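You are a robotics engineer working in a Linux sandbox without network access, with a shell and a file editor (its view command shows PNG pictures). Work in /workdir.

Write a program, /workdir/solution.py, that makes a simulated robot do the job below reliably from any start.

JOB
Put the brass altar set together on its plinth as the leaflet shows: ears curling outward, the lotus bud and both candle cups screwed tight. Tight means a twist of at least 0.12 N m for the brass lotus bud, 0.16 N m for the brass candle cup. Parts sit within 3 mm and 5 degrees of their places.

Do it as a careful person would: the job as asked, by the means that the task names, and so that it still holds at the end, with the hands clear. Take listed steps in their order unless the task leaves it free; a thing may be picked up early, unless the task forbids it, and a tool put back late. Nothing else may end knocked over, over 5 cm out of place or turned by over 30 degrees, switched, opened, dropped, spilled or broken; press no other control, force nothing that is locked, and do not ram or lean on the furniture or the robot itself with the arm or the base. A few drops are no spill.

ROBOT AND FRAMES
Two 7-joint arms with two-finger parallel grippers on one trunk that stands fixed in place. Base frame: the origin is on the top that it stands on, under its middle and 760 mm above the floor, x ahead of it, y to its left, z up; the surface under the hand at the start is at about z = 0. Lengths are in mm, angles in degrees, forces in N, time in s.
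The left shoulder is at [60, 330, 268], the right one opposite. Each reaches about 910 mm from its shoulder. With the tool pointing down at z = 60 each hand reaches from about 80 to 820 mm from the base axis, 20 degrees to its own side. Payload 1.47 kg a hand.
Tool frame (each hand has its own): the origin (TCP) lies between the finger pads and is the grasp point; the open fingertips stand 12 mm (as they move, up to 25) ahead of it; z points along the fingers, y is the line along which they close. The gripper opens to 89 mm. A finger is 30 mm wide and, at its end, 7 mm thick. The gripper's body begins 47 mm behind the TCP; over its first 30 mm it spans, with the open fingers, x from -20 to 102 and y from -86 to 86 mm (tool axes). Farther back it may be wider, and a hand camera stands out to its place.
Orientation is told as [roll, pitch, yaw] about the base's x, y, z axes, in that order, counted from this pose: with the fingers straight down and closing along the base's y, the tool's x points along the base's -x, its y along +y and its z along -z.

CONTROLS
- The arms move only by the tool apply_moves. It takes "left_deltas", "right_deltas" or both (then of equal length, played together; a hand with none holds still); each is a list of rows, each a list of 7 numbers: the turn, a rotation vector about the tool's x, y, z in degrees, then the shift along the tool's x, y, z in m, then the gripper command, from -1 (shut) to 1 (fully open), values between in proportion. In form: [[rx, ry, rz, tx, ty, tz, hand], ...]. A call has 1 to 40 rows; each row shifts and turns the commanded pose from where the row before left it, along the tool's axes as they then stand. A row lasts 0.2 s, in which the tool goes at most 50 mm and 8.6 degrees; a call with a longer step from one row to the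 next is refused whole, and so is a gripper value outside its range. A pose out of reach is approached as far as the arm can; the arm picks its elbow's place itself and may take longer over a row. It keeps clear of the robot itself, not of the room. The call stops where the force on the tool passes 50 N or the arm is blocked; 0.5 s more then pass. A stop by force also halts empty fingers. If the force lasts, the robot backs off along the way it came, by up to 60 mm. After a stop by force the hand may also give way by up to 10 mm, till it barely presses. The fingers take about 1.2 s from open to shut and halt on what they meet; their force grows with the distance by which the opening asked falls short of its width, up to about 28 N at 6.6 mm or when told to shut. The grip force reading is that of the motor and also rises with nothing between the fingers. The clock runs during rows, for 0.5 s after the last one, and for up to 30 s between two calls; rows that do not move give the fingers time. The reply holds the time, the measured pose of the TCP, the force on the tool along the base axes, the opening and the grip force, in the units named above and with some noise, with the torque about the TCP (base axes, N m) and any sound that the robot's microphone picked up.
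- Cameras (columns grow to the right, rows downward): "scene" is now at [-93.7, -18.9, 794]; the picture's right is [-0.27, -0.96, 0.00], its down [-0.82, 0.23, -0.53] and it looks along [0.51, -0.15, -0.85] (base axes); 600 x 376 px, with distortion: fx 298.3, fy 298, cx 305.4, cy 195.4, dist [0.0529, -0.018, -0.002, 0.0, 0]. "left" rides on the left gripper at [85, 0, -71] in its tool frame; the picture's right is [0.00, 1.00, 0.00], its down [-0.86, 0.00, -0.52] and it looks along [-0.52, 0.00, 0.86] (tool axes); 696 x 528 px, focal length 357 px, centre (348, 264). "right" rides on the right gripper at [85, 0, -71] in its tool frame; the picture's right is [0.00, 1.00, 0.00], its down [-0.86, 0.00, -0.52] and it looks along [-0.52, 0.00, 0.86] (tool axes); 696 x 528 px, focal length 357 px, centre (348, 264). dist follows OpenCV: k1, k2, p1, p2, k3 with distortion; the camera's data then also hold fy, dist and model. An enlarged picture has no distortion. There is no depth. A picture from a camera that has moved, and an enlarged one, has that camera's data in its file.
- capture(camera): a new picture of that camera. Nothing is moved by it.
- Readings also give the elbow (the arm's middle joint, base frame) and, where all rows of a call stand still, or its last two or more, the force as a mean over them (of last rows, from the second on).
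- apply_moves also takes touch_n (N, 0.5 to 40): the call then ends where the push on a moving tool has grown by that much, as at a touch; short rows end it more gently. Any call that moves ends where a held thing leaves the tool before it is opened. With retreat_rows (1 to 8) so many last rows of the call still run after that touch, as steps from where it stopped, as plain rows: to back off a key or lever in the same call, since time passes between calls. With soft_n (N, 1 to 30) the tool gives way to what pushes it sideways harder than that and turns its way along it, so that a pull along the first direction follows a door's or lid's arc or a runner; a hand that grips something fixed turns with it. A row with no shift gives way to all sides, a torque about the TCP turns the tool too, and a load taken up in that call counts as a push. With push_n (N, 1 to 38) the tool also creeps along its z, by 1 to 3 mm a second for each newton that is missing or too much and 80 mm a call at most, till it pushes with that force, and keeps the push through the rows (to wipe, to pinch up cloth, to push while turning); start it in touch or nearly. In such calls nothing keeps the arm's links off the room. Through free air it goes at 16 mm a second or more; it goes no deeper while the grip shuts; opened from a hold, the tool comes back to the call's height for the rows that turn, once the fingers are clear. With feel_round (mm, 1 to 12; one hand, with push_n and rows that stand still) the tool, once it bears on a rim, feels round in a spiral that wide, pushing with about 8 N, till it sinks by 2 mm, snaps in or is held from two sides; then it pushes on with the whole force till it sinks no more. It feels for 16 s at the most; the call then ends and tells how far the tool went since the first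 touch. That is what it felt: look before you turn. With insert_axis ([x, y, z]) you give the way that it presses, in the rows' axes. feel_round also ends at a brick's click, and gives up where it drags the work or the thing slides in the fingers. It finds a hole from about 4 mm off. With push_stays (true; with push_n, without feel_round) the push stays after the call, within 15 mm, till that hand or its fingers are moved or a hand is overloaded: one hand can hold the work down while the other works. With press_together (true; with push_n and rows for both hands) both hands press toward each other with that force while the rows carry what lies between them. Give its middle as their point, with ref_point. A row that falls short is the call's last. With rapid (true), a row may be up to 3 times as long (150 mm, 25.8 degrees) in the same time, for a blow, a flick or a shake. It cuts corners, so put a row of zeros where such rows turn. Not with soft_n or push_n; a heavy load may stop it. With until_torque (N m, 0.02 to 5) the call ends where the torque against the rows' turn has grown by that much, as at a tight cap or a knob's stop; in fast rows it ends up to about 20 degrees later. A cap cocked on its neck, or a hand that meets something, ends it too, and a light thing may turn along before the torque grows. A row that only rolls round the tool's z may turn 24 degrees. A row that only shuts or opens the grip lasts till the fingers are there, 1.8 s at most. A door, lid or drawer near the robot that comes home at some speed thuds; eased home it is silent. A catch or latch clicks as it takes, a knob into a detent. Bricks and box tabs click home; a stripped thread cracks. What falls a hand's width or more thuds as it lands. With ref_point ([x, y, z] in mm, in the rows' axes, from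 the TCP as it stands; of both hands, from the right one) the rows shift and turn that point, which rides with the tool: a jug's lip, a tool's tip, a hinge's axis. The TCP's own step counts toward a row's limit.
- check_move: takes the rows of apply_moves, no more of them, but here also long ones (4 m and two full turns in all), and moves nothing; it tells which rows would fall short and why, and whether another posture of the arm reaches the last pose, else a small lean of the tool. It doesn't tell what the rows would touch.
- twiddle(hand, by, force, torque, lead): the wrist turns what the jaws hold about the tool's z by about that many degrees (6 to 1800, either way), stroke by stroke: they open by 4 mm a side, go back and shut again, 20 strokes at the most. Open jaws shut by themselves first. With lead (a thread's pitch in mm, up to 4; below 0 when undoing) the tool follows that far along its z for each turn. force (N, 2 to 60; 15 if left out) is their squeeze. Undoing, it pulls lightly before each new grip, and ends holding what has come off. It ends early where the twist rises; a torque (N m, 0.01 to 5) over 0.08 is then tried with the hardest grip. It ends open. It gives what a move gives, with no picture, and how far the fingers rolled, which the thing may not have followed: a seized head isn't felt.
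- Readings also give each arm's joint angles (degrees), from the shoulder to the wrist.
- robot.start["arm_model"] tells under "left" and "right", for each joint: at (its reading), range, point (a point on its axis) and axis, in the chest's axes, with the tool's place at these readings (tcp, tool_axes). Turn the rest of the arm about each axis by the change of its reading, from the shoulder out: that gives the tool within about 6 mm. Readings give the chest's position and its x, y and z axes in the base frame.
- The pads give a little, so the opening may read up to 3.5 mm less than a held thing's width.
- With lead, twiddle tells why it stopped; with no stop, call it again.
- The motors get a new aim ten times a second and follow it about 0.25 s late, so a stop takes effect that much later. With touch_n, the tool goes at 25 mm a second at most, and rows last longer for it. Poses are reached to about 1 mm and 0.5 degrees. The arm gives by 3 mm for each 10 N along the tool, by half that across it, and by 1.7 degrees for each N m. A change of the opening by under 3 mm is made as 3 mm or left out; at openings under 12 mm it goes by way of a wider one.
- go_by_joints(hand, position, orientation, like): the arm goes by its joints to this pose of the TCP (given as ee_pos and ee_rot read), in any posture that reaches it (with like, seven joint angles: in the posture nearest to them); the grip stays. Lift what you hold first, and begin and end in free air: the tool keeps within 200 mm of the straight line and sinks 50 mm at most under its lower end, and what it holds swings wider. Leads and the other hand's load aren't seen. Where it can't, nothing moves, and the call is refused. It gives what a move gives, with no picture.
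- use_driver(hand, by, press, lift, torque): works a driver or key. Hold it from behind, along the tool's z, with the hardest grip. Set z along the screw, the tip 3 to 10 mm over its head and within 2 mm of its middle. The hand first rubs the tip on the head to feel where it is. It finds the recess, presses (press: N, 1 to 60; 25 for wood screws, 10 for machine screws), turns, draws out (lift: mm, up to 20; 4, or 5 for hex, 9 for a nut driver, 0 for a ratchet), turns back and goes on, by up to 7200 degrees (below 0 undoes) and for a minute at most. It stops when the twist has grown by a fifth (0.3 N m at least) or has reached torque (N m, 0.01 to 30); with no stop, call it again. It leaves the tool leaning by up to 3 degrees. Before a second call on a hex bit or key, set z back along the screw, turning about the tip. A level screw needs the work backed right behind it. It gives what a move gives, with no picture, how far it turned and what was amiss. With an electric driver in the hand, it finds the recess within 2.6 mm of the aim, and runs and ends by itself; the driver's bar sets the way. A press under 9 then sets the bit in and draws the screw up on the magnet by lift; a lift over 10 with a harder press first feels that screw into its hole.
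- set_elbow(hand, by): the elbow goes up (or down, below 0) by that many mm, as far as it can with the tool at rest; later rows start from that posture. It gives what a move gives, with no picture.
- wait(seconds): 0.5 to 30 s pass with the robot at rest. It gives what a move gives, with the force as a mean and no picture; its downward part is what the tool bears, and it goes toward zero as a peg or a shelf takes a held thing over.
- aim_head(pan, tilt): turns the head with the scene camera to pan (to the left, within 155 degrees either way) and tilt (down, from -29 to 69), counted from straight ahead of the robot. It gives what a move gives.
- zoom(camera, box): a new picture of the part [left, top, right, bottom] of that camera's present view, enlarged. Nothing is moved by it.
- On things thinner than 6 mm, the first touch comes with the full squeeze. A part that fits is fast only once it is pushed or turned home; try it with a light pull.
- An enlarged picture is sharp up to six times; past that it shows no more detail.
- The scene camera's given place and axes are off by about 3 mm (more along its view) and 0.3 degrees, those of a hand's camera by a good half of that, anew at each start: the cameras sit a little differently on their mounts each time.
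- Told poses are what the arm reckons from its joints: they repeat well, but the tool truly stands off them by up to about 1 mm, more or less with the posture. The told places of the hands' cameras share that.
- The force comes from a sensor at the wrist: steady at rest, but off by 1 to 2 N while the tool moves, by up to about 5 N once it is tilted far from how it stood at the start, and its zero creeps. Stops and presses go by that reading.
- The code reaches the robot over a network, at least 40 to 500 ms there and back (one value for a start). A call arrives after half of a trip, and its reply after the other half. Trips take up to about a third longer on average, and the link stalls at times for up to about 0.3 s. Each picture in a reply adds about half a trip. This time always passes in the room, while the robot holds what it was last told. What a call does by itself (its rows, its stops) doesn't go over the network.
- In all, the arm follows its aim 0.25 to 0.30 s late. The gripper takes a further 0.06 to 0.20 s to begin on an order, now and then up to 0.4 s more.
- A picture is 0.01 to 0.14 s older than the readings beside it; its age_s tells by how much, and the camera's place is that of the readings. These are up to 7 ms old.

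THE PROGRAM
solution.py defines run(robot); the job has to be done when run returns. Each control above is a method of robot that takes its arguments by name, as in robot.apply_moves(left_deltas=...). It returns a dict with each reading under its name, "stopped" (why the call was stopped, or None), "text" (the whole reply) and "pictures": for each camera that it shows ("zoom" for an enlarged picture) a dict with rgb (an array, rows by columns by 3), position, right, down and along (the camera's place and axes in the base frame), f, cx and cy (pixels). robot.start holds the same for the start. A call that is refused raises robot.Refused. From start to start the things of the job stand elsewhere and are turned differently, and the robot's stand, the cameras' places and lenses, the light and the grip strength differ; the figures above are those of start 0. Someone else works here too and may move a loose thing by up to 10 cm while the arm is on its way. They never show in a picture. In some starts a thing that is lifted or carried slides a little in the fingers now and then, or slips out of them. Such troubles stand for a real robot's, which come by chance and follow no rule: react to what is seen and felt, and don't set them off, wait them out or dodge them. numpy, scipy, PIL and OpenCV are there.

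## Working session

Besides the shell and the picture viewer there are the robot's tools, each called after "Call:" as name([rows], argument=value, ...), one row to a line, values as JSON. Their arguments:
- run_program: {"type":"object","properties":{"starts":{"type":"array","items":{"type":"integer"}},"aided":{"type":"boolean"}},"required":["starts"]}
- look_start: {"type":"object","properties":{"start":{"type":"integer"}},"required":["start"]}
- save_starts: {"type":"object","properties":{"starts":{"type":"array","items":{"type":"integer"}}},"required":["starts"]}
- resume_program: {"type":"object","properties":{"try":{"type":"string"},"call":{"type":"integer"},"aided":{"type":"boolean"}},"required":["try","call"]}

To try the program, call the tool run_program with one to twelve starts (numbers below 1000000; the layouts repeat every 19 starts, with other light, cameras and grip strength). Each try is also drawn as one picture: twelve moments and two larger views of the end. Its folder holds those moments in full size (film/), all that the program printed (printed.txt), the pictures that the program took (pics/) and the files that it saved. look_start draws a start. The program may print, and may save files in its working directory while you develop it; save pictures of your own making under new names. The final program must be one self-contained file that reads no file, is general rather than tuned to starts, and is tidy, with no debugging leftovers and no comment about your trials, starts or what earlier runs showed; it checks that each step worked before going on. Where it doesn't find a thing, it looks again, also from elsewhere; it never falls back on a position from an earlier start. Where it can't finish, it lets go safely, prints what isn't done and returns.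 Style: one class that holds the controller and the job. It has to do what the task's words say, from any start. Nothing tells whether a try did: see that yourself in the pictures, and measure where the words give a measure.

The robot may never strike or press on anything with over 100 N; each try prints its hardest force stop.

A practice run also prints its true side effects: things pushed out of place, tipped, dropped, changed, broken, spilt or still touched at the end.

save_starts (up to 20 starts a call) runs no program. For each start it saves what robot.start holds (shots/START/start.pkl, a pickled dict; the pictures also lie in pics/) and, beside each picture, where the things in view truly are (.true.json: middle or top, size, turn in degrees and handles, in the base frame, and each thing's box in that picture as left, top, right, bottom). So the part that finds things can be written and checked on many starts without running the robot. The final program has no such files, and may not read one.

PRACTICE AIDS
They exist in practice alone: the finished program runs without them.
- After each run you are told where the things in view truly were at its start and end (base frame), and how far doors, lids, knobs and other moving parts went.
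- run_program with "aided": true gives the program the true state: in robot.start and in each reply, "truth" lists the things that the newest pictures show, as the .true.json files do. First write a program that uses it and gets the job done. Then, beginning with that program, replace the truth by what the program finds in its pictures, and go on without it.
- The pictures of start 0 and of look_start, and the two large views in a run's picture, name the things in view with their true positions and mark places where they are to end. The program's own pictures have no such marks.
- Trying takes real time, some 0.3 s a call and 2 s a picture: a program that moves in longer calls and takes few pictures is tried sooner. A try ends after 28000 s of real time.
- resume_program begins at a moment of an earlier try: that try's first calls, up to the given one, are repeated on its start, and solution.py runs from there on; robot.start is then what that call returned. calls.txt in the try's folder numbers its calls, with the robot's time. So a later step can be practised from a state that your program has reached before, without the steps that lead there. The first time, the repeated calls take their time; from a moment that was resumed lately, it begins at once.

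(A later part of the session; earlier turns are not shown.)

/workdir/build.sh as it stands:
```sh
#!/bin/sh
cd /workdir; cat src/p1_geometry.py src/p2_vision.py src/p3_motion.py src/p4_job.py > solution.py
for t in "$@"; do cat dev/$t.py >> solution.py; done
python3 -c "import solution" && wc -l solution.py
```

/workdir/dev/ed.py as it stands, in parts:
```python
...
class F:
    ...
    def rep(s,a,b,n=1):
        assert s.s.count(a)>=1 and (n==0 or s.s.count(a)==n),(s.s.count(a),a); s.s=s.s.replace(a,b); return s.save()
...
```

```bash
cd /workdir && cat dev/tail.py dev/resume.py dev/sum.py dev/lib.py dev/ed.py; ls runs
```

```text
# ================================================================ development only
import pickle, time, traceback, sys
np.set_printoptions(precision=2, suppress=True, linewidth=250)
_log = None
ATTEMPTS = 5
def LOG(*a):
    print(*a, file=_log); _log.flush()
six = lambda T: np.r_[T[:3, 3], turn_of(T)]
_fit, _identify = fit, identify
_quiet = [0]
def fit(thing, views, others, spread, frame=None, reaches=(6, 4, 2, 1, 1)):
    r = _fit(thing, views, others, spread, frame, reaches)
    if not _quiet[0] and sys._getframe(1).f_code.co_name != 'fit_held':
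        F = np.eye(4) if frame is None else frame
        LOG('      fit', sys._getframe(1).f_code.co_name, thing.kind, [getattr(v, 'n', -1) for v in views], f'm={r.match:.2f} n={r.count} sw={getattr(r, "swell", 0):.2f} d=', (r.pose - thing.pose)[:3, 3] @ F[:3, :3], turn_of(r.pose @ inv(thing.pose)) @ F[:3, :3], 'at', r.pose[:3, 3])
    return r
def identify(views, guess, others, level):
    _quiet[0] = 1; r = _identify(views, guess, others, level); _quiet[0] = 0
    LOG('      identify', guess.kind, '->', r.kind, [v.n for v in views], f'm={r.match:.2f} n={r.count} sw={getattr(r, "swell", 0):.2f} tilt={tilt_of(r.pose):.0f} mid', moved(r.pose, SHAPES[r.kind].middle), 'was', middle_of(guess))
    return r
class Dev(AltarBuilder):
    n = 0; calls = 0; seen = []; depth = 0
    def call(self, control, **a):
        try: r = super().call(control, **a)
        except Exception as e: LOG('   REFUSED', control, {k: v for k, v in a.items() if 'deltas' not in k}, e); raise
        finally: self.calls += 1
        h = self.hand.name; s = self.state
        extra = [l for l in r['text'].split('\n') if not l.startswith(('left_', 'right_', 'chest', 'head', 't:', 'stops so', 'right joints allow', 'left joints allow'))]
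        rows = len(a.get(h + '_deltas', []))
        LOG(f"   #{self.calls} t={s['t']} {control[:5]}{rows}", *[f'{k}={v}' for k, v in a.items() if isinstance(v, (int, float))], h[0], 'p', *s[h+'_ee_pos'], 'r', *s[h+'_ee_rot'], 'F', *s[h+'_wrist_force'], 'Tz', s[h+'_wrist_torque'][2], 'w', s[h+'_opening'], 'g', round(s[h+'_grasp_force']), 'q', *[round(x) for x in s[h+'_joint angles']], *[e.replace('stopped in row', 'STOP').replace('; the commanded pose is now the measured one', '').replace('the force on the tool changed by as much as was asked', 'touch')[:150] for e in extra])
        self.watch(r.get('truth', []))
        if control == 'aim_head': self.calls += 1
        return r
    def watch(self, truth):
        mine = None
        if self.held:
            est = middle_of(thing_of(self.held.thing.kind, self.tool() @ self.held.local))
            c = [t for t in truth if t['name'].split()[-1] == self.held.thing.kind and norm(t['centre'] - est) < 50]
            if c:
                mine = min(c, key=lambda t: norm(t['centre'] - est)); loc = moved(inv(self.tool()), mine['centre'])
                if norm(loc - getattr(self.held, 'true', loc)) > 3: LOG('    SLID', self.held.thing.kind, loc - self.held.true, 'tilt', mine['tilt']); self.held.true = loc
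                if not hasattr(self.held, 'true'): self.held.true = loc
        last, self.last_truth = getattr(self, 'last_truth', []), [t for t in truth]
        if [t['name'] for t in last] == [t['name'] for t in truth]:
            for a, b in zip(last, truth):
                if b is not mine and norm(np.subtract(a['centre'], b['centre'])) > 5: LOG('    MOVED', a['name'], a['centre'], b['centre'], 'yaw', a['yaw'], b['yaw'], 'tilt', b['tilt'])
    def look(self, at=None, half=0):
        v = super().look(at, half); self.n += 1; self.calls += 1; v.n = self.n
        truth = self.last_truth = self.robot.last.get('truth', [])
        news = [t for t in truth if not any(o['name'] == t['name'] and norm(np.subtract(o['centre'], t['centre'])) < 1.5 and abs(o['tilt'] - t['tilt']) < 2 for o in self.seen)]
        LOG(f'    look {self.n} #{self.calls}', *([f"[{t['name'].split()[-1]} {t['centre']} y{t['yaw']} t{t['tilt']}]" for t in news] if self.things else []))
        self.seen += news
        pic = list(self.robot.last['pictures'].values())[0]
        cv2.imwrite(f'v{self.n:03d}.png', pic['rgb'][..., ::-1])
        pickle.dump(dict(pic={k: x for k, x in pic.items() if k != 'rgb'}, corr=self.hand.correction, tool=v.tool, hand=self.hand.name, w=float(self.reading('opening')), truth=truth,
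                         things=[(t.kind, t.pose) for t in self.standing()], held=[(t.kind, t.pose) for t in v.held], tone=getattr(self.hand, 'tone', None)), open(f'v{self.n:03d}.pkl', 'wb'))
        return v
    def fit_held(self, *a):
        was = self.held.local; r = super().fit_held(*a)
        est = middle_of(thing_of(self.held.thing.kind, self.tool() @ self.held.local)); tr = min(self.last_truth, key=lambda t: norm(t['centre'] - est), default=None)
        LOG('    held' if r else '    HELD', self.held.thing.kind, self.n, 'd', (self.held.local - was)[:3, 3], round(turn_of(self.held.local @ inv(was))[1], 1), tr and ('err', (tr['centre'] - est) @ self.tool()[:3, :3], 'tilt', tr['tilt'], round(tilt_of(self.tool() @ self.held.local))))
        return r
def _wrap(name):
    base = getattr(AltarBuilder, name)
    def f(self, *a, **k):
        LOG(' ' * self.depth + '>' + name, *[getattr(x, 'kind', x) for x in a if isinstance(x, (str, int)) or hasattr(x, 'kind')], f'real={time.time() - self.t0:.0f}')
        if name in ('mount', 'survey', 'screw', 'inspect'):
            pickle.dump({k: v for k, v in vars(self).items() if k not in ('robot', 'state', 'survey')}, open(f'{name}_{self.calls}.pkl', 'wb'))
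        try: r = base(self, *a, **k)
        except RuntimeError as e: LOG('   !!', name, e); raise
        if name == 'plan': LOG('      plan', r and (round(r.cost, 1), r.hand.name, 'lean', round(180 - tilt_of(a[0].pose @ r.grip)), round(180 - tilt_of(r.goal @ r.grip)), 'goal', r.goal[:3, 3], solve(r.hand.arm, [a[0].pose @ r.grip, r.goal @ r.grip])[0].round().tolist()))
        if name == 'calibrate': LOG('      correction', six(self.hand.correction))
        if name == 'survey': LOG('      things', [(t.kind, middle_of(t).round().tolist(), round(tilt_of(t.pose))) for t in self.things], list(self.built))
        if name == 'stroke': LOG('      twist', r)
        return r
    setattr(Dev, name, f)
for _n in 'survey calibrate mount examine search plan pick hover insert set_down screw stroke show_ear look_at_seat return_to let_go inspect'.split():
    if hasattr(AltarBuilder, _n): _wrap(_n)
class Spy:
    def __init__(s, r): s.r = r; s.start = r.start; s.Refused = r.Refused
    def __getattr__(s, n):
        def f(**a): s.last = getattr(s.r, n)(**a); return s.last
        return f
def run(robot):
    global _log
    _log = open('log.txt', 'w')
    if robot.start['t'] > 0:
        d = Dev.__new__(Dev); vars(d).update(pickle.load(open(RESUME, 'rb'))); d.robot = Spy(robot); d.state = dict(robot.start); d.trying = None
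        s0 = pickle.load(open('/workdir/shots/0/start.pkl', 'rb'))
        for h in d.hands:
            if not hasattr(h, 'lens'): h.lens = view_of(s0['pictures'][h.name], np.eye(4))
        d.call('wait', seconds=0.5)
        d.survey = lambda attempt: attempt and Dev.survey(d, attempt)
        if 'survey' in RESUME: del d.survey
        if 'screw' in RESUME: d.open_to(39)
    else: d = Dev(Spy(robot))
    d.t0 = time.time()
    try: d.run()
    except Exception: LOG(traceback.format_exc()); print(traceback.format_exc()[-500:])
    print('real', round(time.time() - d.t0), 'sim', d.state['t'], 'looks', d.n)
RESUME='/workdir/runs/016_start0/screw_248.pkl'; ATTEMPTS=1
import sys,re,glob
# short report of a run: only what is unusual
for d in sys.argv[1:]:
    print('==',d); step=''; tw=[]; nins=0; prev=None
    for l in open(d+'/log.txt'):
        l=re.sub(' +',' ',l.rstrip()); n=re.search(r'#(\d+)',l); call=n[1] if n else locals().get('call')
        if l.startswith('>mount'): step=l[7:].split(' real')[0]; shown=False
        def P(x): print(f' [{step} #{call}]',x[:230])
        m=re.search(r'fit (\w+) (\w+) (\[.*?\]) m=([\d.]+) n=(\d+) sw=\S+ d= \[(.*?)\] \[(.*?)\]',l)
        if m:
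            mt=float(m[4]); dd=max(abs(float(x)) for x in m[6].split())
            if m[1]=='fit_held': pass
            elif mt<0.55 or dd>4: P(l.split(' at ')[0])
        elif 'identify' in l:
            if float(re.search(r'm=([\d.]+)',l)[1])<0.65: P(l)
        elif l.startswith(' twist'): tw.append(round(float(l.split()[1]),2))
        elif 'feel_round' in l or 'REFUSED' in l or '!!' in l or l.startswith(('>search','>survey','>return','Traceback',' File',' SLID',' MOVED',' HELD','>show','>look_at')) or 'Error' in l or 'sound' in l or 'left the tool' in l or ('STOP' in l and 'touch' not in l.split('STOP')[1]) or 'short' in l:
            P(re.sub(r' r -?[\d.]+ -?[\d.]+ -?[\d.]+ F',' F',l))
    print(' twists',[t for t in tw if t>.045],len(tw))
import sys,glob,pickle,time
exec(''.join(open('/workdir/src/'+f).read() for f in ('p1_geometry.py','p2_vision.py','p3_motion.py','p4_job.py')))
np.set_printoptions(precision=2,suppress=True,linewidth=200)
six=lambda T: np.r_[T[:3,3],turn_of(T)]
def load(run,n):
    d=glob.glob(f'/workdir/runs/{run}')[0]; p=pickle.load(open(f'{d}/v{n:03d}.pkl','rb'))
    v=view_of({**p['pic'],'rgb':cv2.imread(f'{d}/v{n:03d}.png')[...,::-1]},p['corr']); v.tool=p['tool']; v.truth=p['truth']; v.n=n; v.hand=p['hand']
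    v.blinds=[Record(shape=hand_shape(round(p['w'])).fingers,pose=v.tool)]; v.held=[thing_of(*t) for t in p['held']]; v.things=[thing_of(*t) for t in p['things']]
    v.blind=silhouette(v,v.blinds+v.held,8); v.blind[-30:]=True; v.tone=p['tone']
    if p['tone']: v.materials=materials(v,p['tone'])
    return v
def draw(v,things,others=None,reach=1):
    im=np.clip(v.rgb[...,::-1]*1.4,0,255).astype(np.uint8).copy()
    for t in things:
        P,pl,g,f=edges(v,t,[o for o in (v.things+v.held if others is None else others) if o is not t]+v.blinds,reach)
        for q,a,b in zip(project(v,P),g,f): cv2.circle(im,tuple(np.round(q*16).astype(int)),28,(0,0,255) if not b else (0,255,0) if abs(a)<.3 else (255,255,0) if a<0 else (255,0,255),-1,cv2.LINE_AA,4)
    return im
def mats(v,K=()):
    m=v.materials; im=v.rgb[...,::-1].astype(np.uint8)//2; im[m['table']]+=np.uint8([0,60,0]); im[m['brass']]+=np.uint8([0,120,120]); im[m['rosewood']]+=np.uint8([0,0,120]); im[m['wood']]+=np.uint8([120,0,120]); im[v.blind]+=np.uint8([60,0,0])
    sl=silhouette(v,K); im[sl^ndimage.binary_dilation(sl)]=255; return im
def grid(ims,n,s):
    while len(ims)%n: ims.append(ims[0]*0)
    cv2.imwrite('/workdir/tmp/a.png',cv2.resize(np.vstack([np.hstack(ims[i:i+n]) for i in range(0,len(ims),n)]),None,fx=s,fy=s,interpolation=cv2.INTER_AREA))
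def world(d):
    n=int(d.split('start')[1])%19
    b=AltarBuilder(Record(start=pickle.load(open(f'/workdir/shots/{n}/start.pkl','rb')))); b.things,b.built,b.heights=pickle.load(open(d+'/world.pkl','rb')); return b
def state(f):
    b=AltarBuilder.__new__(AltarBuilder); vars(b).update(pickle.load(open(glob.glob('/workdir/runs/'+f)[0],'rb'))); return b
def upto(b,last):
    for name,seat in SEATS.items():
        t=b.choose(seat.kind)
        if name==last: return t,seat
        t.pose=b.built[seat.host].pose@seat.pose; t.host=b.built[seat.host]; b.built[name]=t
def hmap(b):
    return cv2.applyColorMap(np.clip(relief(b.heights,b.things)[0]*1.2,0,255).astype(np.uint8),cv2.COLORMAP_TURBO)[150:800,150:650].transpose(1,0,2)[::-1,::-1].copy()
import re
class F:
    def __init__(s,n): s.p={'1':'/workdir/src/p1_geometry.py','2':'/workdir/src/p2_vision.py','3':'/workdir/src/p3_motion.py','4':'/workdir/src/p4_job.py'}.get(str(n),n); s.s=open(s.p).read()
    def rep(s,a,b,n=1):
        assert s.s.count(a)>=1 and (n==0 or s.s.count(a)==n),(s.s.count(a),a); s.s=s.s.replace(a,b); return s.save()
    def span(s,name):
        m=re.search(r'^( *)def '+name+r'\(',s.s,re.M); ind=len(m[1])
        e=re.compile(r'\n\n+ {0,%d}\S'%ind).search(s.s,m.end()); return m.start(),(e.start()+1 if e else len(s.s))
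    def fn(s,name,text):
        a,b=s.span(name); s.s=s.s[:a]+text.strip('\n')+'\n'+s.s[b:] if text else s.s[:a]+s.s[b:].lstrip('\n'); return s.save()
    def save(s): open(s.p,'w').write(s.s); return s
if __name__=='__main__':
    import sys
    for name in sys.argv[1:]:
        for n in '4321':
            f=F(n)
            if re.search(r'def '+name+r'\(',f.s): a,b=f.span(name); print(f.s[a:b]); break
003_start0
004_start0
005_start0
006_start0
007_start0
008_start0
009_start0
010_start0
011_start0
012_start19
012_start21
012_start22
012_start23
012_start24
012_start25
012_start26
012_start27
012_start28
013_start29
013_start30
013_start32
013_start34
013_start37
013_start39
013_start43
013_start44
014_start0
015_start0
016_start0
017_start0
018_start22
018_start24
018_start25
018_start26
```

```bash
cd /workdir/dev && python3 -c "
from ed import F
F(3).rep('(50, 70, 65, 65, 50, 50)','(50, 92, 65, 65, 50, 50)')
" && cd .. && ./build.sh tail && df -h /workdir | tail -1
```

```text
1650 solution.py
/dev/vda        252G  3.2G   78G   4% /
```

Call:
run_program(starts=[22,25,31,33,35,36,21,23,27,28,29,30], aided=true)

```text
start 22: the program ran to its end; ended at 1004 s after 422 calls; force stops 0; side effects: none; picture: runs/019_start22/film.png
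truly, at the start (base frame, mm): rosewood plinth middle [305.0, -165.0, 16.0], turned -48.0 degrees; brass censer middle [193.0, -211.0, 47.0], turned -50.0 degrees; brass ear middle [117.0, 48.0, 44.0], turned -61.0 degrees; brass ear middle [149.0, -9.0, 44.0], turned -61.0 degrees; censer lid middle [88.0, -95.0, 23.0], turned 115.0 degrees; brass candlestick middle [200.0, -371.0, 62.0], turned 158.0 degrees; brass drip pan middle [430.0, -385.0, 8.0], turned -53.0 degrees; brass candlestick middle [114.0, -428.0, 62.0], turned -178.0 degrees; brass drip pan middle [469.0, -486.0, 8.0], turned 31.0 degrees; brass lotus bud middle [253.0, -431.0, 13.0], turned 36.0 degrees; brass candle cup middle [317.0, -318.0, 13.0], turned -154.0 degrees; brass candle cup middle [417.0, -566.0, 13.0], turned -55.0 degrees; altar set leaflet middle [439.0, -15.0, 133.0], turned -43.0 degrees; slotted block middle [131.0, 23.0, 11.0], turned -61.0 degrees; blue plug middle [491.0, -588.0, 7.0], turned -48.0 degrees; yellow plug middle [518.0, -618.0, 7.0], turned -48.0 degrees
truly, at the end (base frame, mm): rosewood plinth middle [305.0, -165.0, 16.0], turned -48.0 degrees; brass censer middle [306.0, -165.0, 72.0], turned -48.0 degrees; brass ear middle [261.0, -114.0, 113.0], turned 133.0 degrees; brass ear middle [351.0, -215.0, 113.0], turned -48.0 degrees; censer lid middle [88.0, -95.0, 23.0], turned 115.0 degrees; brass candlestick middle [386.0, -254.0, 87.0], turned 155.0 degrees; brass drip pan middle [430.0, -385.0, 8.0], turned -53.0 degrees; brass candlestick middle [225.0, -76.0, 87.0], turned 179.0 degrees; brass drip pan middle [469.0, -486.0, 8.0], turned 31.0 degrees; brass lotus bud middle [253.0, -431.0, 13.0], turned 36.0 degrees; brass candle cup middle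 [317.0, -318.0, 13.0], turned -154.0 degrees; brass candle cup middle [417.0, -566.0, 13.0], turned -55.0 degrees
Trouble: no lid is in sight.
Trouble: no lid is in sight.
Trouble: no lid is in sight.
Trouble: no lid is in sight.
Trouble: no lid is in sight.
Not done: lid, bud, first pan, second pan, first cup, second cup.
real 1425 sim 1004.1 looks 123

start 25: the program ran to its end; ended at 950 s after 488 calls; force stops 0; side effects: al bud on the floor; picture: runs/019_start25/film.png
truly, at the start (base frame, mm): rosewood plinth middle [347.0, -500.0, 16.0], turned 132.0 degrees; brass censer middle [442.0, -409.0, 47.0], turned 132.0 degrees; brass ear middle [568.0, -667.0, 44.0], turned 160.0 degrees; brass ear middle [507.0, -644.0, 44.0], turned 160.0 degrees; censer lid middle [513.0, -347.0, 23.0], turned 131.0 degrees; brass candlestick middle [344.0, -319.0, 62.0], turned 128.0 degrees; brass drip pan middle [279.0, -228.0, 8.0], turned -3.0 degrees; brass candlestick middle [415.0, -145.0, 62.0], turned 133.0 degrees; brass drip pan middle [131.0, -237.0, 8.0], turned 131.0 degrees; brass lotus bud middle [494.0, -192.0, 13.0], turned -8.0 degrees; brass candle cup middle [417.0, -280.0, 13.0], turned -128.0 degrees; brass candle cup middle [174.0, -133.0, 13.0], turned -114.0 degrees; altar set leaflet middle [162.0, -662.0, 133.0], turned 141.0 degrees; slotted block middle [541.0, -657.0, 11.0], turned 160.0 degrees; blue plug middle [152.0, -66.0, 7.0], turned 131.0 degrees
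truly, at the end (base frame, mm): rosewood plinth middle [347.0, -500.0, 16.0], turned 132.0 degrees; brass censer middle [348.0, -500.0, 72.0], turned 132.0 degrees; brass ear middle [303.0, -449.0, 113.0], turned 132.0 degrees; brass ear middle [393.0, -550.0, 113.0], turned -48.0 degrees; censer lid middle [349.0, -500.0, 134.0], turned 157.0 degrees; brass candlestick middle [427.0, -590.0, 87.0], turned 123.0 degrees; brass drip pan middle [279.0, -228.0, 8.0], turned -3.0 degrees; brass candlestick middle [268.0, -410.0, 87.0], turned 128.0 degrees; brass drip pan middle [131.0, -237.0, 8.0], turned 131.0 degrees; brass lotus bud middle [1962.0, -100.0, -748.0], turned 139.0 degrees; brass candle cup middle [420.0, -277.0, 13.0], turned -128.0 degrees; brass candle cup middle [174.0, -133.0, 13.0], turned -114.0 degrees; altar set leaflet middle [162.0, -662.0, 133.0], turned 141.0 degrees
Trouble: the ear does not go into its seat.
Trouble: the bud slipped out of the fingers.
Trouble: the plinth is not in sight.
Trouble: the plinth is not in sight.
Trouble: the bud slipped out of the fingers.
Not done: bud, first pan, second pan, first cup, second cup.
real 1483 sim 950.0 looks 137

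start 31: the program ran to its end; ended at 1435 s after 669 calls; force stops 0; side effects: none; picture: runs/019_start31/film.png
truly, at the start (base frame, mm): rosewood plinth middle [360.0, -109.0, 16.0], turned -42.0 degrees; brass censer middle [276.0, -207.0, 47.0], turned -46.0 degrees; brass ear middle [139.0, 58.0, 44.0], turned -27.0 degrees; brass ear middle [197.0, 29.0, 44.0], turned -27.0 degrees; censer lid middle [208.0, -283.0, 23.0], turned -47.0 degrees; brass candlestick middle [357.0, -459.0, 62.0], turned -26.0 degrees; brass drip pan middle [525.0, -297.0, 8.0], turned -34.0 degrees; brass candlestick middle [191.0, -385.0, 62.0], turned 63.0 degrees; brass drip pan middle [498.0, -465.0, 8.0], turned 135.0 degrees; brass lotus bud middle [196.0, -103.0, 13.0], turned 166.0 degrees; brass candle cup middle [416.0, -359.0, 13.0], turned -69.0 degrees; brass candle cup middle [566.0, -380.0, 13.0], turned 32.0 degrees; altar set leaflet middle [506.0, 92.0, 133.0], turned -56.0 degrees; blue plug middle [586.0, -513.0, 7.0], turned -42.0 degrees; slotted block middle [164.0, 46.0, 11.0], turned -27.0 degrees; yellow plug middle [615.0, -540.0, 7.0], turned -42.0 degrees
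truly, at the end (base frame, mm): rosewood plinth middle [361.0, -109.0, 16.0], turned -43.0 degrees; brass censer middle [361.0, -108.0, 72.0], turned -43.0 degrees; brass ear middle [312.0, -62.0, 113.0], turned 137.0 degrees; brass ear middle [410.0, -155.0, 113.0], turned -44.0 degrees; censer lid middle [361.0, -108.0, 134.0], turned -122.0 degrees; brass candlestick middle [272.0, -27.0, 87.0], turned 30.0 degrees; brass drip pan middle [449.0, -188.0, 137.0], turned 111.0 degrees; brass candlestick middle [449.0, -189.0, 87.0], turned 149.0 degrees; brass drip pan middle [273.0, -26.0, 137.0], turned -108.0 degrees; brass lotus bud middle [361.0, -108.0, 165.0], turned -14.0 degrees; brass candle cup middle [449.0, -189.0, 155.0], turned 91.0 degrees; brass candle cup middle [272.0, -27.0, 155.0], turned -107.0 degrees
Trouble: the cup is not where it was.
The altar set is put together.
real 2329 sim 1434.7 looks 109

start 33: the program ran to its end; ended at 1405 s after 653 calls; force stops 0; side effects: none; picture: runs/019_start33/film.png
truly, at the start (base frame, mm): rosewood plinth middle [386.0, -106.0, 16.0], turned -49.0 degrees; brass censer middle [233.0, -131.0, 47.0], turned 122.0 degrees; brass ear middle [195.0, 92.0, 44.0], turned -28.0 degrees; brass ear middle [252.0, 61.0, 44.0], turned -28.0 degrees; brass candlestick middle [399.0, -303.0, 62.0], turned -62.0 degrees; brass drip pan middle [525.0, -296.0, 8.0], turned -45.0 degrees; brass candlestick middle [367.0, -424.0, 62.0], turned -155.0 degrees; brass drip pan middle [566.0, -412.0, 8.0], turned -78.0 degrees; brass lotus bud middle [234.0, -281.0, 13.0], turned 23.0 degrees; brass candle cup middle [468.0, -363.0, 13.0], turned -115.0 degrees; brass candle cup middle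 [498.0, -483.0, 13.0], turned 173.0 degrees; altar set leaflet middle [544.0, 76.0, 133.0], turned -47.0 degrees; blue plug middle [565.0, -532.0, 7.0], turned -49.0 degrees; yellow plug middle [591.0, -563.0, 7.0], turned -49.0 degrees; slotted block middle [220.0, 78.0, 11.0], turned -28.0 degrees; green plug middle [617.0, -593.0, 7.0], turned -49.0 degrees
truly, at the end (base frame, mm): rosewood plinth middle [387.0, -105.0, 16.0], turned -49.0 degrees; brass censer middle [387.0, -105.0, 72.0], turned 130.0 degrees; brass ear middle [344.0, -54.0, 113.0], turned 130.0 degrees; brass ear middle [431.0, -157.0, 113.0], turned -50.0 degrees; censer lid middle [388.0, -105.0, 134.0], turned 131.0 degrees; brass candlestick middle [466.0, -195.0, 87.0], turned -9.0 degrees; brass drip pan middle [307.0, -14.0, 137.0], turned -112.0 degrees; brass candlestick middle [308.0, -14.0, 87.0], turned -43.0 degrees; brass drip pan middle [465.0, -194.0, 137.0], turned 155.0 degrees; brass lotus bud middle [388.0, -105.0, 165.0], turned 55.0 degrees; brass candle cup middle [466.0, -195.0, 155.0], turned -20.0 degrees; brass candle cup middle [308.0, -14.0, 155.0], turned -26.0 degrees
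The altar set is put together.
real 2268 sim 1404.5 looks 108

start 35: the program did not end by itself; ended at 34 s after 26 calls; force stops 0; side effects: none; picture: runs/019_start35/film.png
truly, at the start (base frame, mm): rosewood plinth middle [345.0, -177.0, 16.0], turned -43.0 degrees; brass censer middle [261.0, -269.0, 47.0], turned -43.0 degrees; brass ear middle [147.0, 44.0, 44.0], turned -54.0 degrees; brass ear middle [185.0, -8.0, 44.0], turned -54.0 degrees; brass candlestick middle [345.0, -354.0, 62.0], turned -46.0 degrees; brass drip pan middle [456.0, -381.0, 8.0], turned -45.0 degrees; brass candlestick middle [300.0, -461.0, 62.0], turned 71.0 degrees; brass drip pan middle [538.0, -463.0, 8.0], turned -69.0 degrees; brass lotus bud middle [155.0, -219.0, 13.0], turned 155.0 degrees; brass candle cup middle [394.0, -424.0, 13.0], turned -35.0 degrees; brass candle cup middle [447.0, -510.0, 13.0], turned -8.0 degrees; altar set leaflet middle [461.0, 49.0, 133.0], turned -33.0 degrees; blue plug middle [579.0, -564.0, 7.0], turned -41.0 degrees; yellow plug middle [609.0, -591.0, 7.0], turned -41.0 degrees; slotted block middle [164.0, 21.0, 11.0], turned -54.0 degrees; green plug middle [639.0, -617.0, 7.0], turned -41.0 degrees
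truly, at the end (base frame, mm): rosewood plinth middle [345.0, -177.0, 16.0], turned -43.0 degrees; brass censer middle [261.0, -269.0, 47.0], turned -43.0 degrees; brass ear middle [147.0, 44.0, 44.0], turned -54.0 degrees; brass ear middle [185.0, -8.0, 44.0], turned -54.0 degrees; censer lid middle [200.0, -409.0, 23.0], turned -157.0 degrees; brass candlestick middle [345.0, -354.0, 62.0], turned -46.0 degrees; brass drip pan middle [456.0, -381.0, 8.0], turned -45.0 degrees; brass candlestick middle [300.0, -461.0, 62.0], turned 71.0 degrees; brass drip pan middle [538.0, -463.0, 8.0], turned -69.0 degrees; brass lotus bud middle [155.0, -219.0, 13.0], turned 155.0 degrees; brass candle cup middle [394.0, -424.0, 13.0], turned -35.0 degrees; brass candle cup middle [447.0, -510.0, 13.0], turned -8.0 degrees

start 36: the simulator could not run this start; take another

start 21: the program ran to its end; ended at 916 s after 403 calls; force stops 0; side effects: none; picture: runs/019_start21/film.png
truly, at the start (base frame, mm): rosewood plinth middle [400.0, -102.0, 16.0], turned -45.0 degrees; brass censer middle [348.0, -235.0, 47.0], turned -40.0 degrees; brass ear middle [127.0, 81.0, 44.0], turned -27.0 degrees; brass ear middle [185.0, 51.0, 44.0], turned -27.0 degrees; censer lid middle [256.0, -286.0, 23.0], turned 51.0 degrees; brass candlestick middle [214.0, -64.0, 62.0], turned -95.0 degrees; brass drip pan middle [498.0, -309.0, 8.0], turned -37.0 degrees; brass candlestick middle [296.0, -417.0, 62.0], turned -144.0 degrees; brass drip pan middle [566.0, -418.0, 8.0], turned 93.0 degrees; brass lotus bud middle [342.0, -358.0, 13.0], turned 47.0 degrees; brass candle cup middle [415.0, -374.0, 13.0], turned 62.0 degrees; brass candle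 cup middle [455.0, -434.0, 13.0], turned -168.0 degrees; altar set leaflet middle [539.0, 79.0, 133.0], turned -52.0 degrees; slotted block middle [152.0, 68.0, 11.0], turned -27.0 degrees
truly, at the end (base frame, mm): rosewood plinth middle [400.0, -102.0, 16.0], turned -45.0 degrees; brass censer middle [400.0, -102.0, 72.0], turned -45.0 degrees; brass ear middle [448.0, -149.0, 113.0], turned -45.0 degrees; brass ear middle [352.0, -55.0, 113.0], turned 135.0 degrees; censer lid middle [256.0, -286.0, 23.0], turned 51.0 degrees; brass candlestick middle [316.0, -17.0, 87.0], turned -144.0 degrees; brass drip pan middle [498.0, -309.0, 8.0], turned -37.0 degrees; brass candlestick middle [485.0, -188.0, 87.0], turned -146.0 degrees; brass drip pan middle [566.0, -418.0, 8.0], turned 93.0 degrees; brass lotus bud middle [342.0, -358.0, 13.0], turned 47.0 degrees; brass candle cup middle [415.0, -374.0, 13.0], turned 62.0 degrees; brass candle cup middle [455.0, -434.0, 13.0], turned -168.0 degrees
Trouble: the candlestick slipped out of the fingers.
Trouble: the candlestick slipped out of the fingers.
Trouble: the arm fell short of a pose.
Trouble: no lid is in sight.
Trouble: the pan cannot be made out.
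Not done: lid, bud, first pan, second pan, first cup, second cup.
real 1312 sim 915.7 looks 114

start 23: the program ran to its end; ended at 440 s after 226 calls; force stops 0; side effects: none; picture: runs/019_start23/film.png
truly, at the start (base frame, mm): rosewood plinth middle [371.0, -68.0, 16.0], turned -50.0 degrees; brass censer middle [269.0, -131.0, 47.0], turned -43.0 degrees; brass ear middle [199.0, 183.0, 44.0], turned -50.0 degrees; brass ear middle [240.0, 133.0, 44.0], turned -50.0 degrees; censer lid middle [198.0, -268.0, 23.0], turned -145.0 degrees; brass candlestick middle [174.0, 66.0, 62.0], turned 39.0 degrees; brass drip pan middle [358.0, -294.0, 8.0], turned 156.0 degrees; brass candlestick middle [238.0, -359.0, 62.0], turned 169.0 degrees; brass drip pan middle [420.0, -380.0, 8.0], turned -144.0 degrees; brass lotus bud middle [467.0, -306.0, 13.0], turned -38.0 degrees; brass candle cup middle [573.0, -405.0, 13.0], turned -61.0 degrees; altar set leaflet middle [510.0, 134.0, 133.0], turned -69.0 degrees; blue plug middle [539.0, -499.0, 7.0], turned -50.0 degrees; yellow plug middle [564.0, -530.0, 7.0], turned -50.0 degrees; green plug middle [590.0, -561.0, 7.0], turned -50.0 degrees; left party speaker middle [762.0, -427.0, 87.0], turned -50.0 degrees
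truly, at the end (base frame, mm): rosewood plinth middle [371.0, -68.0, 16.0], turned -50.0 degrees; brass censer middle [372.0, -68.0, 72.0], turned -50.0 degrees; brass ear middle [198.0, 182.0, 44.0], turned -50.0 degrees; brass ear middle [328.0, -17.0, 113.0], turned 130.0 degrees; censer lid middle [198.0, -268.0, 23.0], turned -145.0 degrees; brass candlestick middle [295.0, 24.0, 87.0], turned 34.0 degrees; brass drip pan middle [358.0, -294.0, 8.0], turned 156.0 degrees; brass candlestick middle [448.0, -161.0, 87.0], turned 163.0 degrees; brass drip pan middle [420.0, -380.0, 8.0], turned -144.0 degrees; brass lotus bud middle [467.0, -306.0, 13.0], turned -38.0 degrees; brass candle cup middle [261.0, -461.0, 13.0], turned 107.0 degrees; slotted block middle [217.0, 160.0, 11.0], turned -50.0 degrees; altar set leaflet middle [510.0, 134.0, 133.0], turned -69.0 degrees
Trouble: the arm fell short of a pose.
Trouble: the arm fell short of a pose.
Trouble: the arm fell short of a pose.
Trouble: the arm fell short of a pose.
Trouble: the arm fell short of a pose.
Not done: second ear, lid, bud, first pan, second pan, first cup, second cup.
real 788 sim 439.8 looks 52

start 27: the program ran to its end; ended at 1304 s after 646 calls; force stops 0; side effects: none; picture: runs/019_start27/film.png
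truly, at the start (base frame, mm): rosewood plinth middle [385.0, -112.0, 16.0], turned -51.0 degrees; brass censer middle [295.0, -211.0, 47.0], turned -53.0 degrees; brass ear middle [173.0, 84.0, 44.0], turned -72.0 degrees; brass ear middle [193.0, 22.0, 44.0], turned -72.0 degrees; censer lid middle [200.0, -316.0, 23.0], turned 38.0 degrees; brass candlestick middle [423.0, -335.0, 62.0], turned -12.0 degrees; brass drip pan middle [513.0, -301.0, 8.0], turned -51.0 degrees; brass candlestick middle [324.0, -379.0, 62.0], turned 9.0 degrees; brass drip pan middle [520.0, -398.0, 8.0], turned -46.0 degrees; brass candle cup middle [265.0, -301.0, 13.0], turned -147.0 degrees; brass candle cup middle [400.0, -441.0, 13.0], turned 3.0 degrees; altar set leaflet middle [532.0, 13.0, 133.0], turned -52.0 degrees; blue plug middle [545.0, -546.0, 7.0], turned -51.0 degrees; yellow plug middle [570.0, -577.0, 7.0], turned -51.0 degrees; green plug middle [595.0, -608.0, 7.0], turned -51.0 degrees; slotted block middle [182.0, 57.0, 11.0], turned -72.0 degrees
truly, at the end (base frame, mm): rosewood plinth middle [385.0, -111.0, 16.0], turned -52.0 degrees; brass censer middle [385.0, -110.0, 72.0], turned -52.0 degrees; brass ear middle [344.0, -57.0, 113.0], turned 128.0 degrees; brass ear middle [427.0, -164.0, 113.0], turned -52.0 degrees; censer lid middle [386.0, -110.0, 134.0], turned -105.0 degrees; brass candlestick middle [460.0, -204.0, 87.0], turned 65.0 degrees; brass drip pan middle [460.0, -203.0, 137.0], turned 42.0 degrees; brass candlestick middle [310.0, -16.0, 87.0], turned 80.0 degrees; brass drip pan middle [310.0, -16.0, 137.0], turned -171.0 degrees; brass lotus bud middle [386.0, -110.0, 165.0], turned -66.0 degrees; brass candle cup middle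 [310.0, -16.0, 155.0], turned -24.0 degrees; brass candle cup middle [460.0, -204.0, 155.0], turned 29.0 degrees
Trouble: the cup slipped out of the fingers.
The altar set is put together.
real 2115 sim 1303.5 looks 102

start 28: the program ran to its end; ended at 1724 s after 864 calls; force stops 0; side effects: none; picture: runs/019_start28/film.png
truly, at the start (base frame, mm): rosewood plinth middle [392.0, -89.0, 16.0], turned -49.0 degrees; brass censer middle [310.0, -189.0, 47.0], turned -47.0 degrees; brass ear middle [223.0, 134.0, 44.0], turned -58.0 degrees; brass ear middle [257.0, 79.0, 44.0], turned -58.0 degrees; censer lid middle [206.0, -329.0, 23.0], turned 72.0 degrees; brass candlestick middle [431.0, -303.0, 62.0], turned -49.0 degrees; brass drip pan middle [526.0, -270.0, 8.0], turned -50.0 degrees; brass candlestick middle [336.0, -372.0, 62.0], turned -172.0 degrees; brass drip pan middle [557.0, -397.0, 8.0], turned 92.0 degrees; brass lotus bud middle [150.0, -18.0, 13.0], turned 80.0 degrees; brass candle cup middle [299.0, -460.0, 13.0], turned 141.0 degrees; brass candle cup middle [463.0, -375.0, 13.0], turned -76.0 degrees; altar set leaflet middle [518.0, 62.0, 133.0], turned -54.0 degrees; blue plug middle [565.0, -514.0, 7.0], turned -50.0 degrees; slotted block middle [238.0, 110.0, 11.0], turned -58.0 degrees; yellow plug middle [591.0, -544.0, 7.0], turned -50.0 degrees
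truly, at the end (base frame, mm): rosewood plinth middle [393.0, -89.0, 16.0], turned -49.0 degrees; brass censer middle [393.0, -89.0, 72.0], turned -50.0 degrees; brass ear middle [436.0, -140.0, 113.0], turned -50.0 degrees; brass ear middle [350.0, -36.0, 113.0], turned 130.0 degrees; censer lid middle [393.0, -88.0, 134.0], turned 22.0 degrees; brass candlestick middle [471.0, -179.0, 87.0], turned 12.0 degrees; brass drip pan middle [471.0, -179.0, 137.0], turned -169.0 degrees; brass candlestick middle [314.0, 3.0, 87.0], turned -114.0 degrees; brass drip pan middle [314.0, 4.0, 137.0], turned -28.0 degrees; brass lotus bud middle [393.0, -88.0, 165.0], turned 146.0 degrees; brass candle cup middle [471.0, -179.0, 155.0], turned -20.0 degrees; brass candle cup middle [314.0, 3.0, 155.0], turned -168.0 degrees
Trouble: the arm fell short of a pose.
Trouble: no lid is in sight.
Trouble: the bud slipped out of the fingers.
Trouble: the bud was wedged in its seat.
The altar set is put together.
real 2629 sim 1723.7 looks 168

start 29: the program ran to its end; ended at 1314 s after 614 calls; force stops 0; side effects: none; picture: runs/019_start29/film.png
truly, at the start (base frame, mm): rosewood plinth middle [370.0, -159.0, 16.0], turned -39.0 degrees; brass censer middle [289.0, -262.0, 47.0], turned -44.0 degrees; brass ear middle [142.0, 42.0, 44.0], turned -36.0 degrees; brass ear middle [195.0, 4.0, 44.0], turned -36.0 degrees; censer lid middle [262.0, -551.0, 23.0], turned 92.0 degrees; brass candlestick middle [492.0, -396.0, 62.0], turned 11.0 degrees; brass drip pan middle [536.0, -317.0, 8.0], turned -39.0 degrees; brass candlestick middle [364.0, -376.0, 62.0], turned 10.0 degrees; brass drip pan middle [581.0, -463.0, 8.0], turned -108.0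 degrees; brass lotus bud middle [156.0, -129.0, 13.0], turned -65.0 degrees; brass candle cup middle [526.0, -538.0, 13.0], turned -76.0 degrees; altar set leaflet middle [462.0, 41.0, 133.0], turned -31.0 degrees; slotted block middle [165.0, 25.0, 11.0], turned -36.0 degrees; blue plug middle [619.0, -549.0, 7.0], turned -39.0 degrees; yellow plug middle [650.0, -574.0, 7.0], turned -39.0 degrees
truly, at the end (base frame, mm): rosewood plinth middle [371.0, -158.0, 16.0], turned -39.0 degrees; brass censer middle [372.0, -158.0, 72.0], turned -39.0 degrees; brass ear middle [320.0, -115.0, 113.0], turned 141.0 degrees; brass ear middle [424.0, -201.0, 113.0], turned -40.0 degrees; censer lid middle [373.0, -158.0, 134.0], turned 32.0 degrees; brass candlestick middle [464.0, -233.0, 87.0], turned 151.0 degrees; brass drip pan middle [278.0, -81.0, 137.0], turned 21.0 degrees; brass candlestick middle [278.0, -81.0, 87.0], turned 71.0 degrees; brass drip pan middle [463.0, -233.0, 137.0], turned 106.0 degrees; brass lotus bud middle [373.0, -158.0, 165.0], turned 95.0 degrees; brass candle cup middle [278.0, -81.0, 155.0], turned 120.0 degrees; brass candle cup middle [464.0, -233.0, 155.0], turned -134.0 degrees
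The altar set is put together.
real 2207 sim 1313.6 looks 93

start 30: the program ran to its end; ended at 1471 s after 731 calls; force stops 0; side effects: none; picture: runs/019_start30/film.png
truly, at the start (base frame, mm): rosewood plinth middle [405.0, -87.0, 16.0], turned -38.0 degrees; brass censer middle [339.0, -208.0, 47.0], turned -41.0 degrees; brass ear middle [125.0, 53.0, 44.0], turned -40.0 degrees; brass ear middle [175.0, 11.0, 44.0], turned -40.0 degrees; censer lid middle [191.0, -140.0, 23.0], turned -74.0 degrees; brass candlestick middle [486.0, -279.0, 62.0], turned 160.0 degrees; brass drip pan middle [573.0, -242.0, 8.0], turned -38.0 degrees; brass candlestick middle [420.0, -340.0, 62.0], turned 82.0 degrees; brass drip pan middle [660.0, -359.0, 8.0], turned -11.0 degrees; brass lotus bud middle [415.0, -431.0, 13.0], turned 132.0 degrees; brass candle cup middle [565.0, -340.0, 13.0], turned -80.0 degrees; altar set leaflet middle [505.0, 97.0, 133.0], turned -33.0 degrees; blue plug middle [660.0, -473.0, 7.0], turned -38.0 degrees; yellow plug middle [692.0, -497.0, 7.0], turned -38.0 degrees; green plug middle [723.0, -522.0, 7.0], turned -38.0 degrees
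truly, at the end (base frame, mm): rosewood plinth middle [406.0, -86.0, 16.0], turned -38.0 degrees; brass censer middle [407.0, -86.0, 72.0], turned -39.0 degrees; brass ear middle [459.0, -128.0, 113.0], turned -39.0 degrees; brass ear middle [354.0, -44.0, 113.0], turned 141.0 degrees; censer lid middle [407.0, -85.0, 134.0], turned 140.0 degrees; brass candlestick middle [500.0, -160.0, 87.0], turned -112.0 degrees; brass drip pan middle [500.0, -159.0, 137.0], turned 109.0 degrees; brass candlestick middle [311.0, -11.0, 87.0], turned 172.0 degrees; brass drip pan middle [312.0, -11.0, 137.0], turned 108.0 degrees; brass lotus bud middle [407.0, -85.0, 165.0], turned 51.0 degrees; brass candle cup middle [500.0, -160.0, 155.0], turned -92.0 degrees; brass candle cup middle [311.0, -11.0, 155.0], turned 43.0 degrees
Trouble: no lid is in sight.
Trouble: no lid is in sight.
Trouble: the pan cannot be made out.
The altar set is put together.
real 2339 sim 1471.2 looks 137
```

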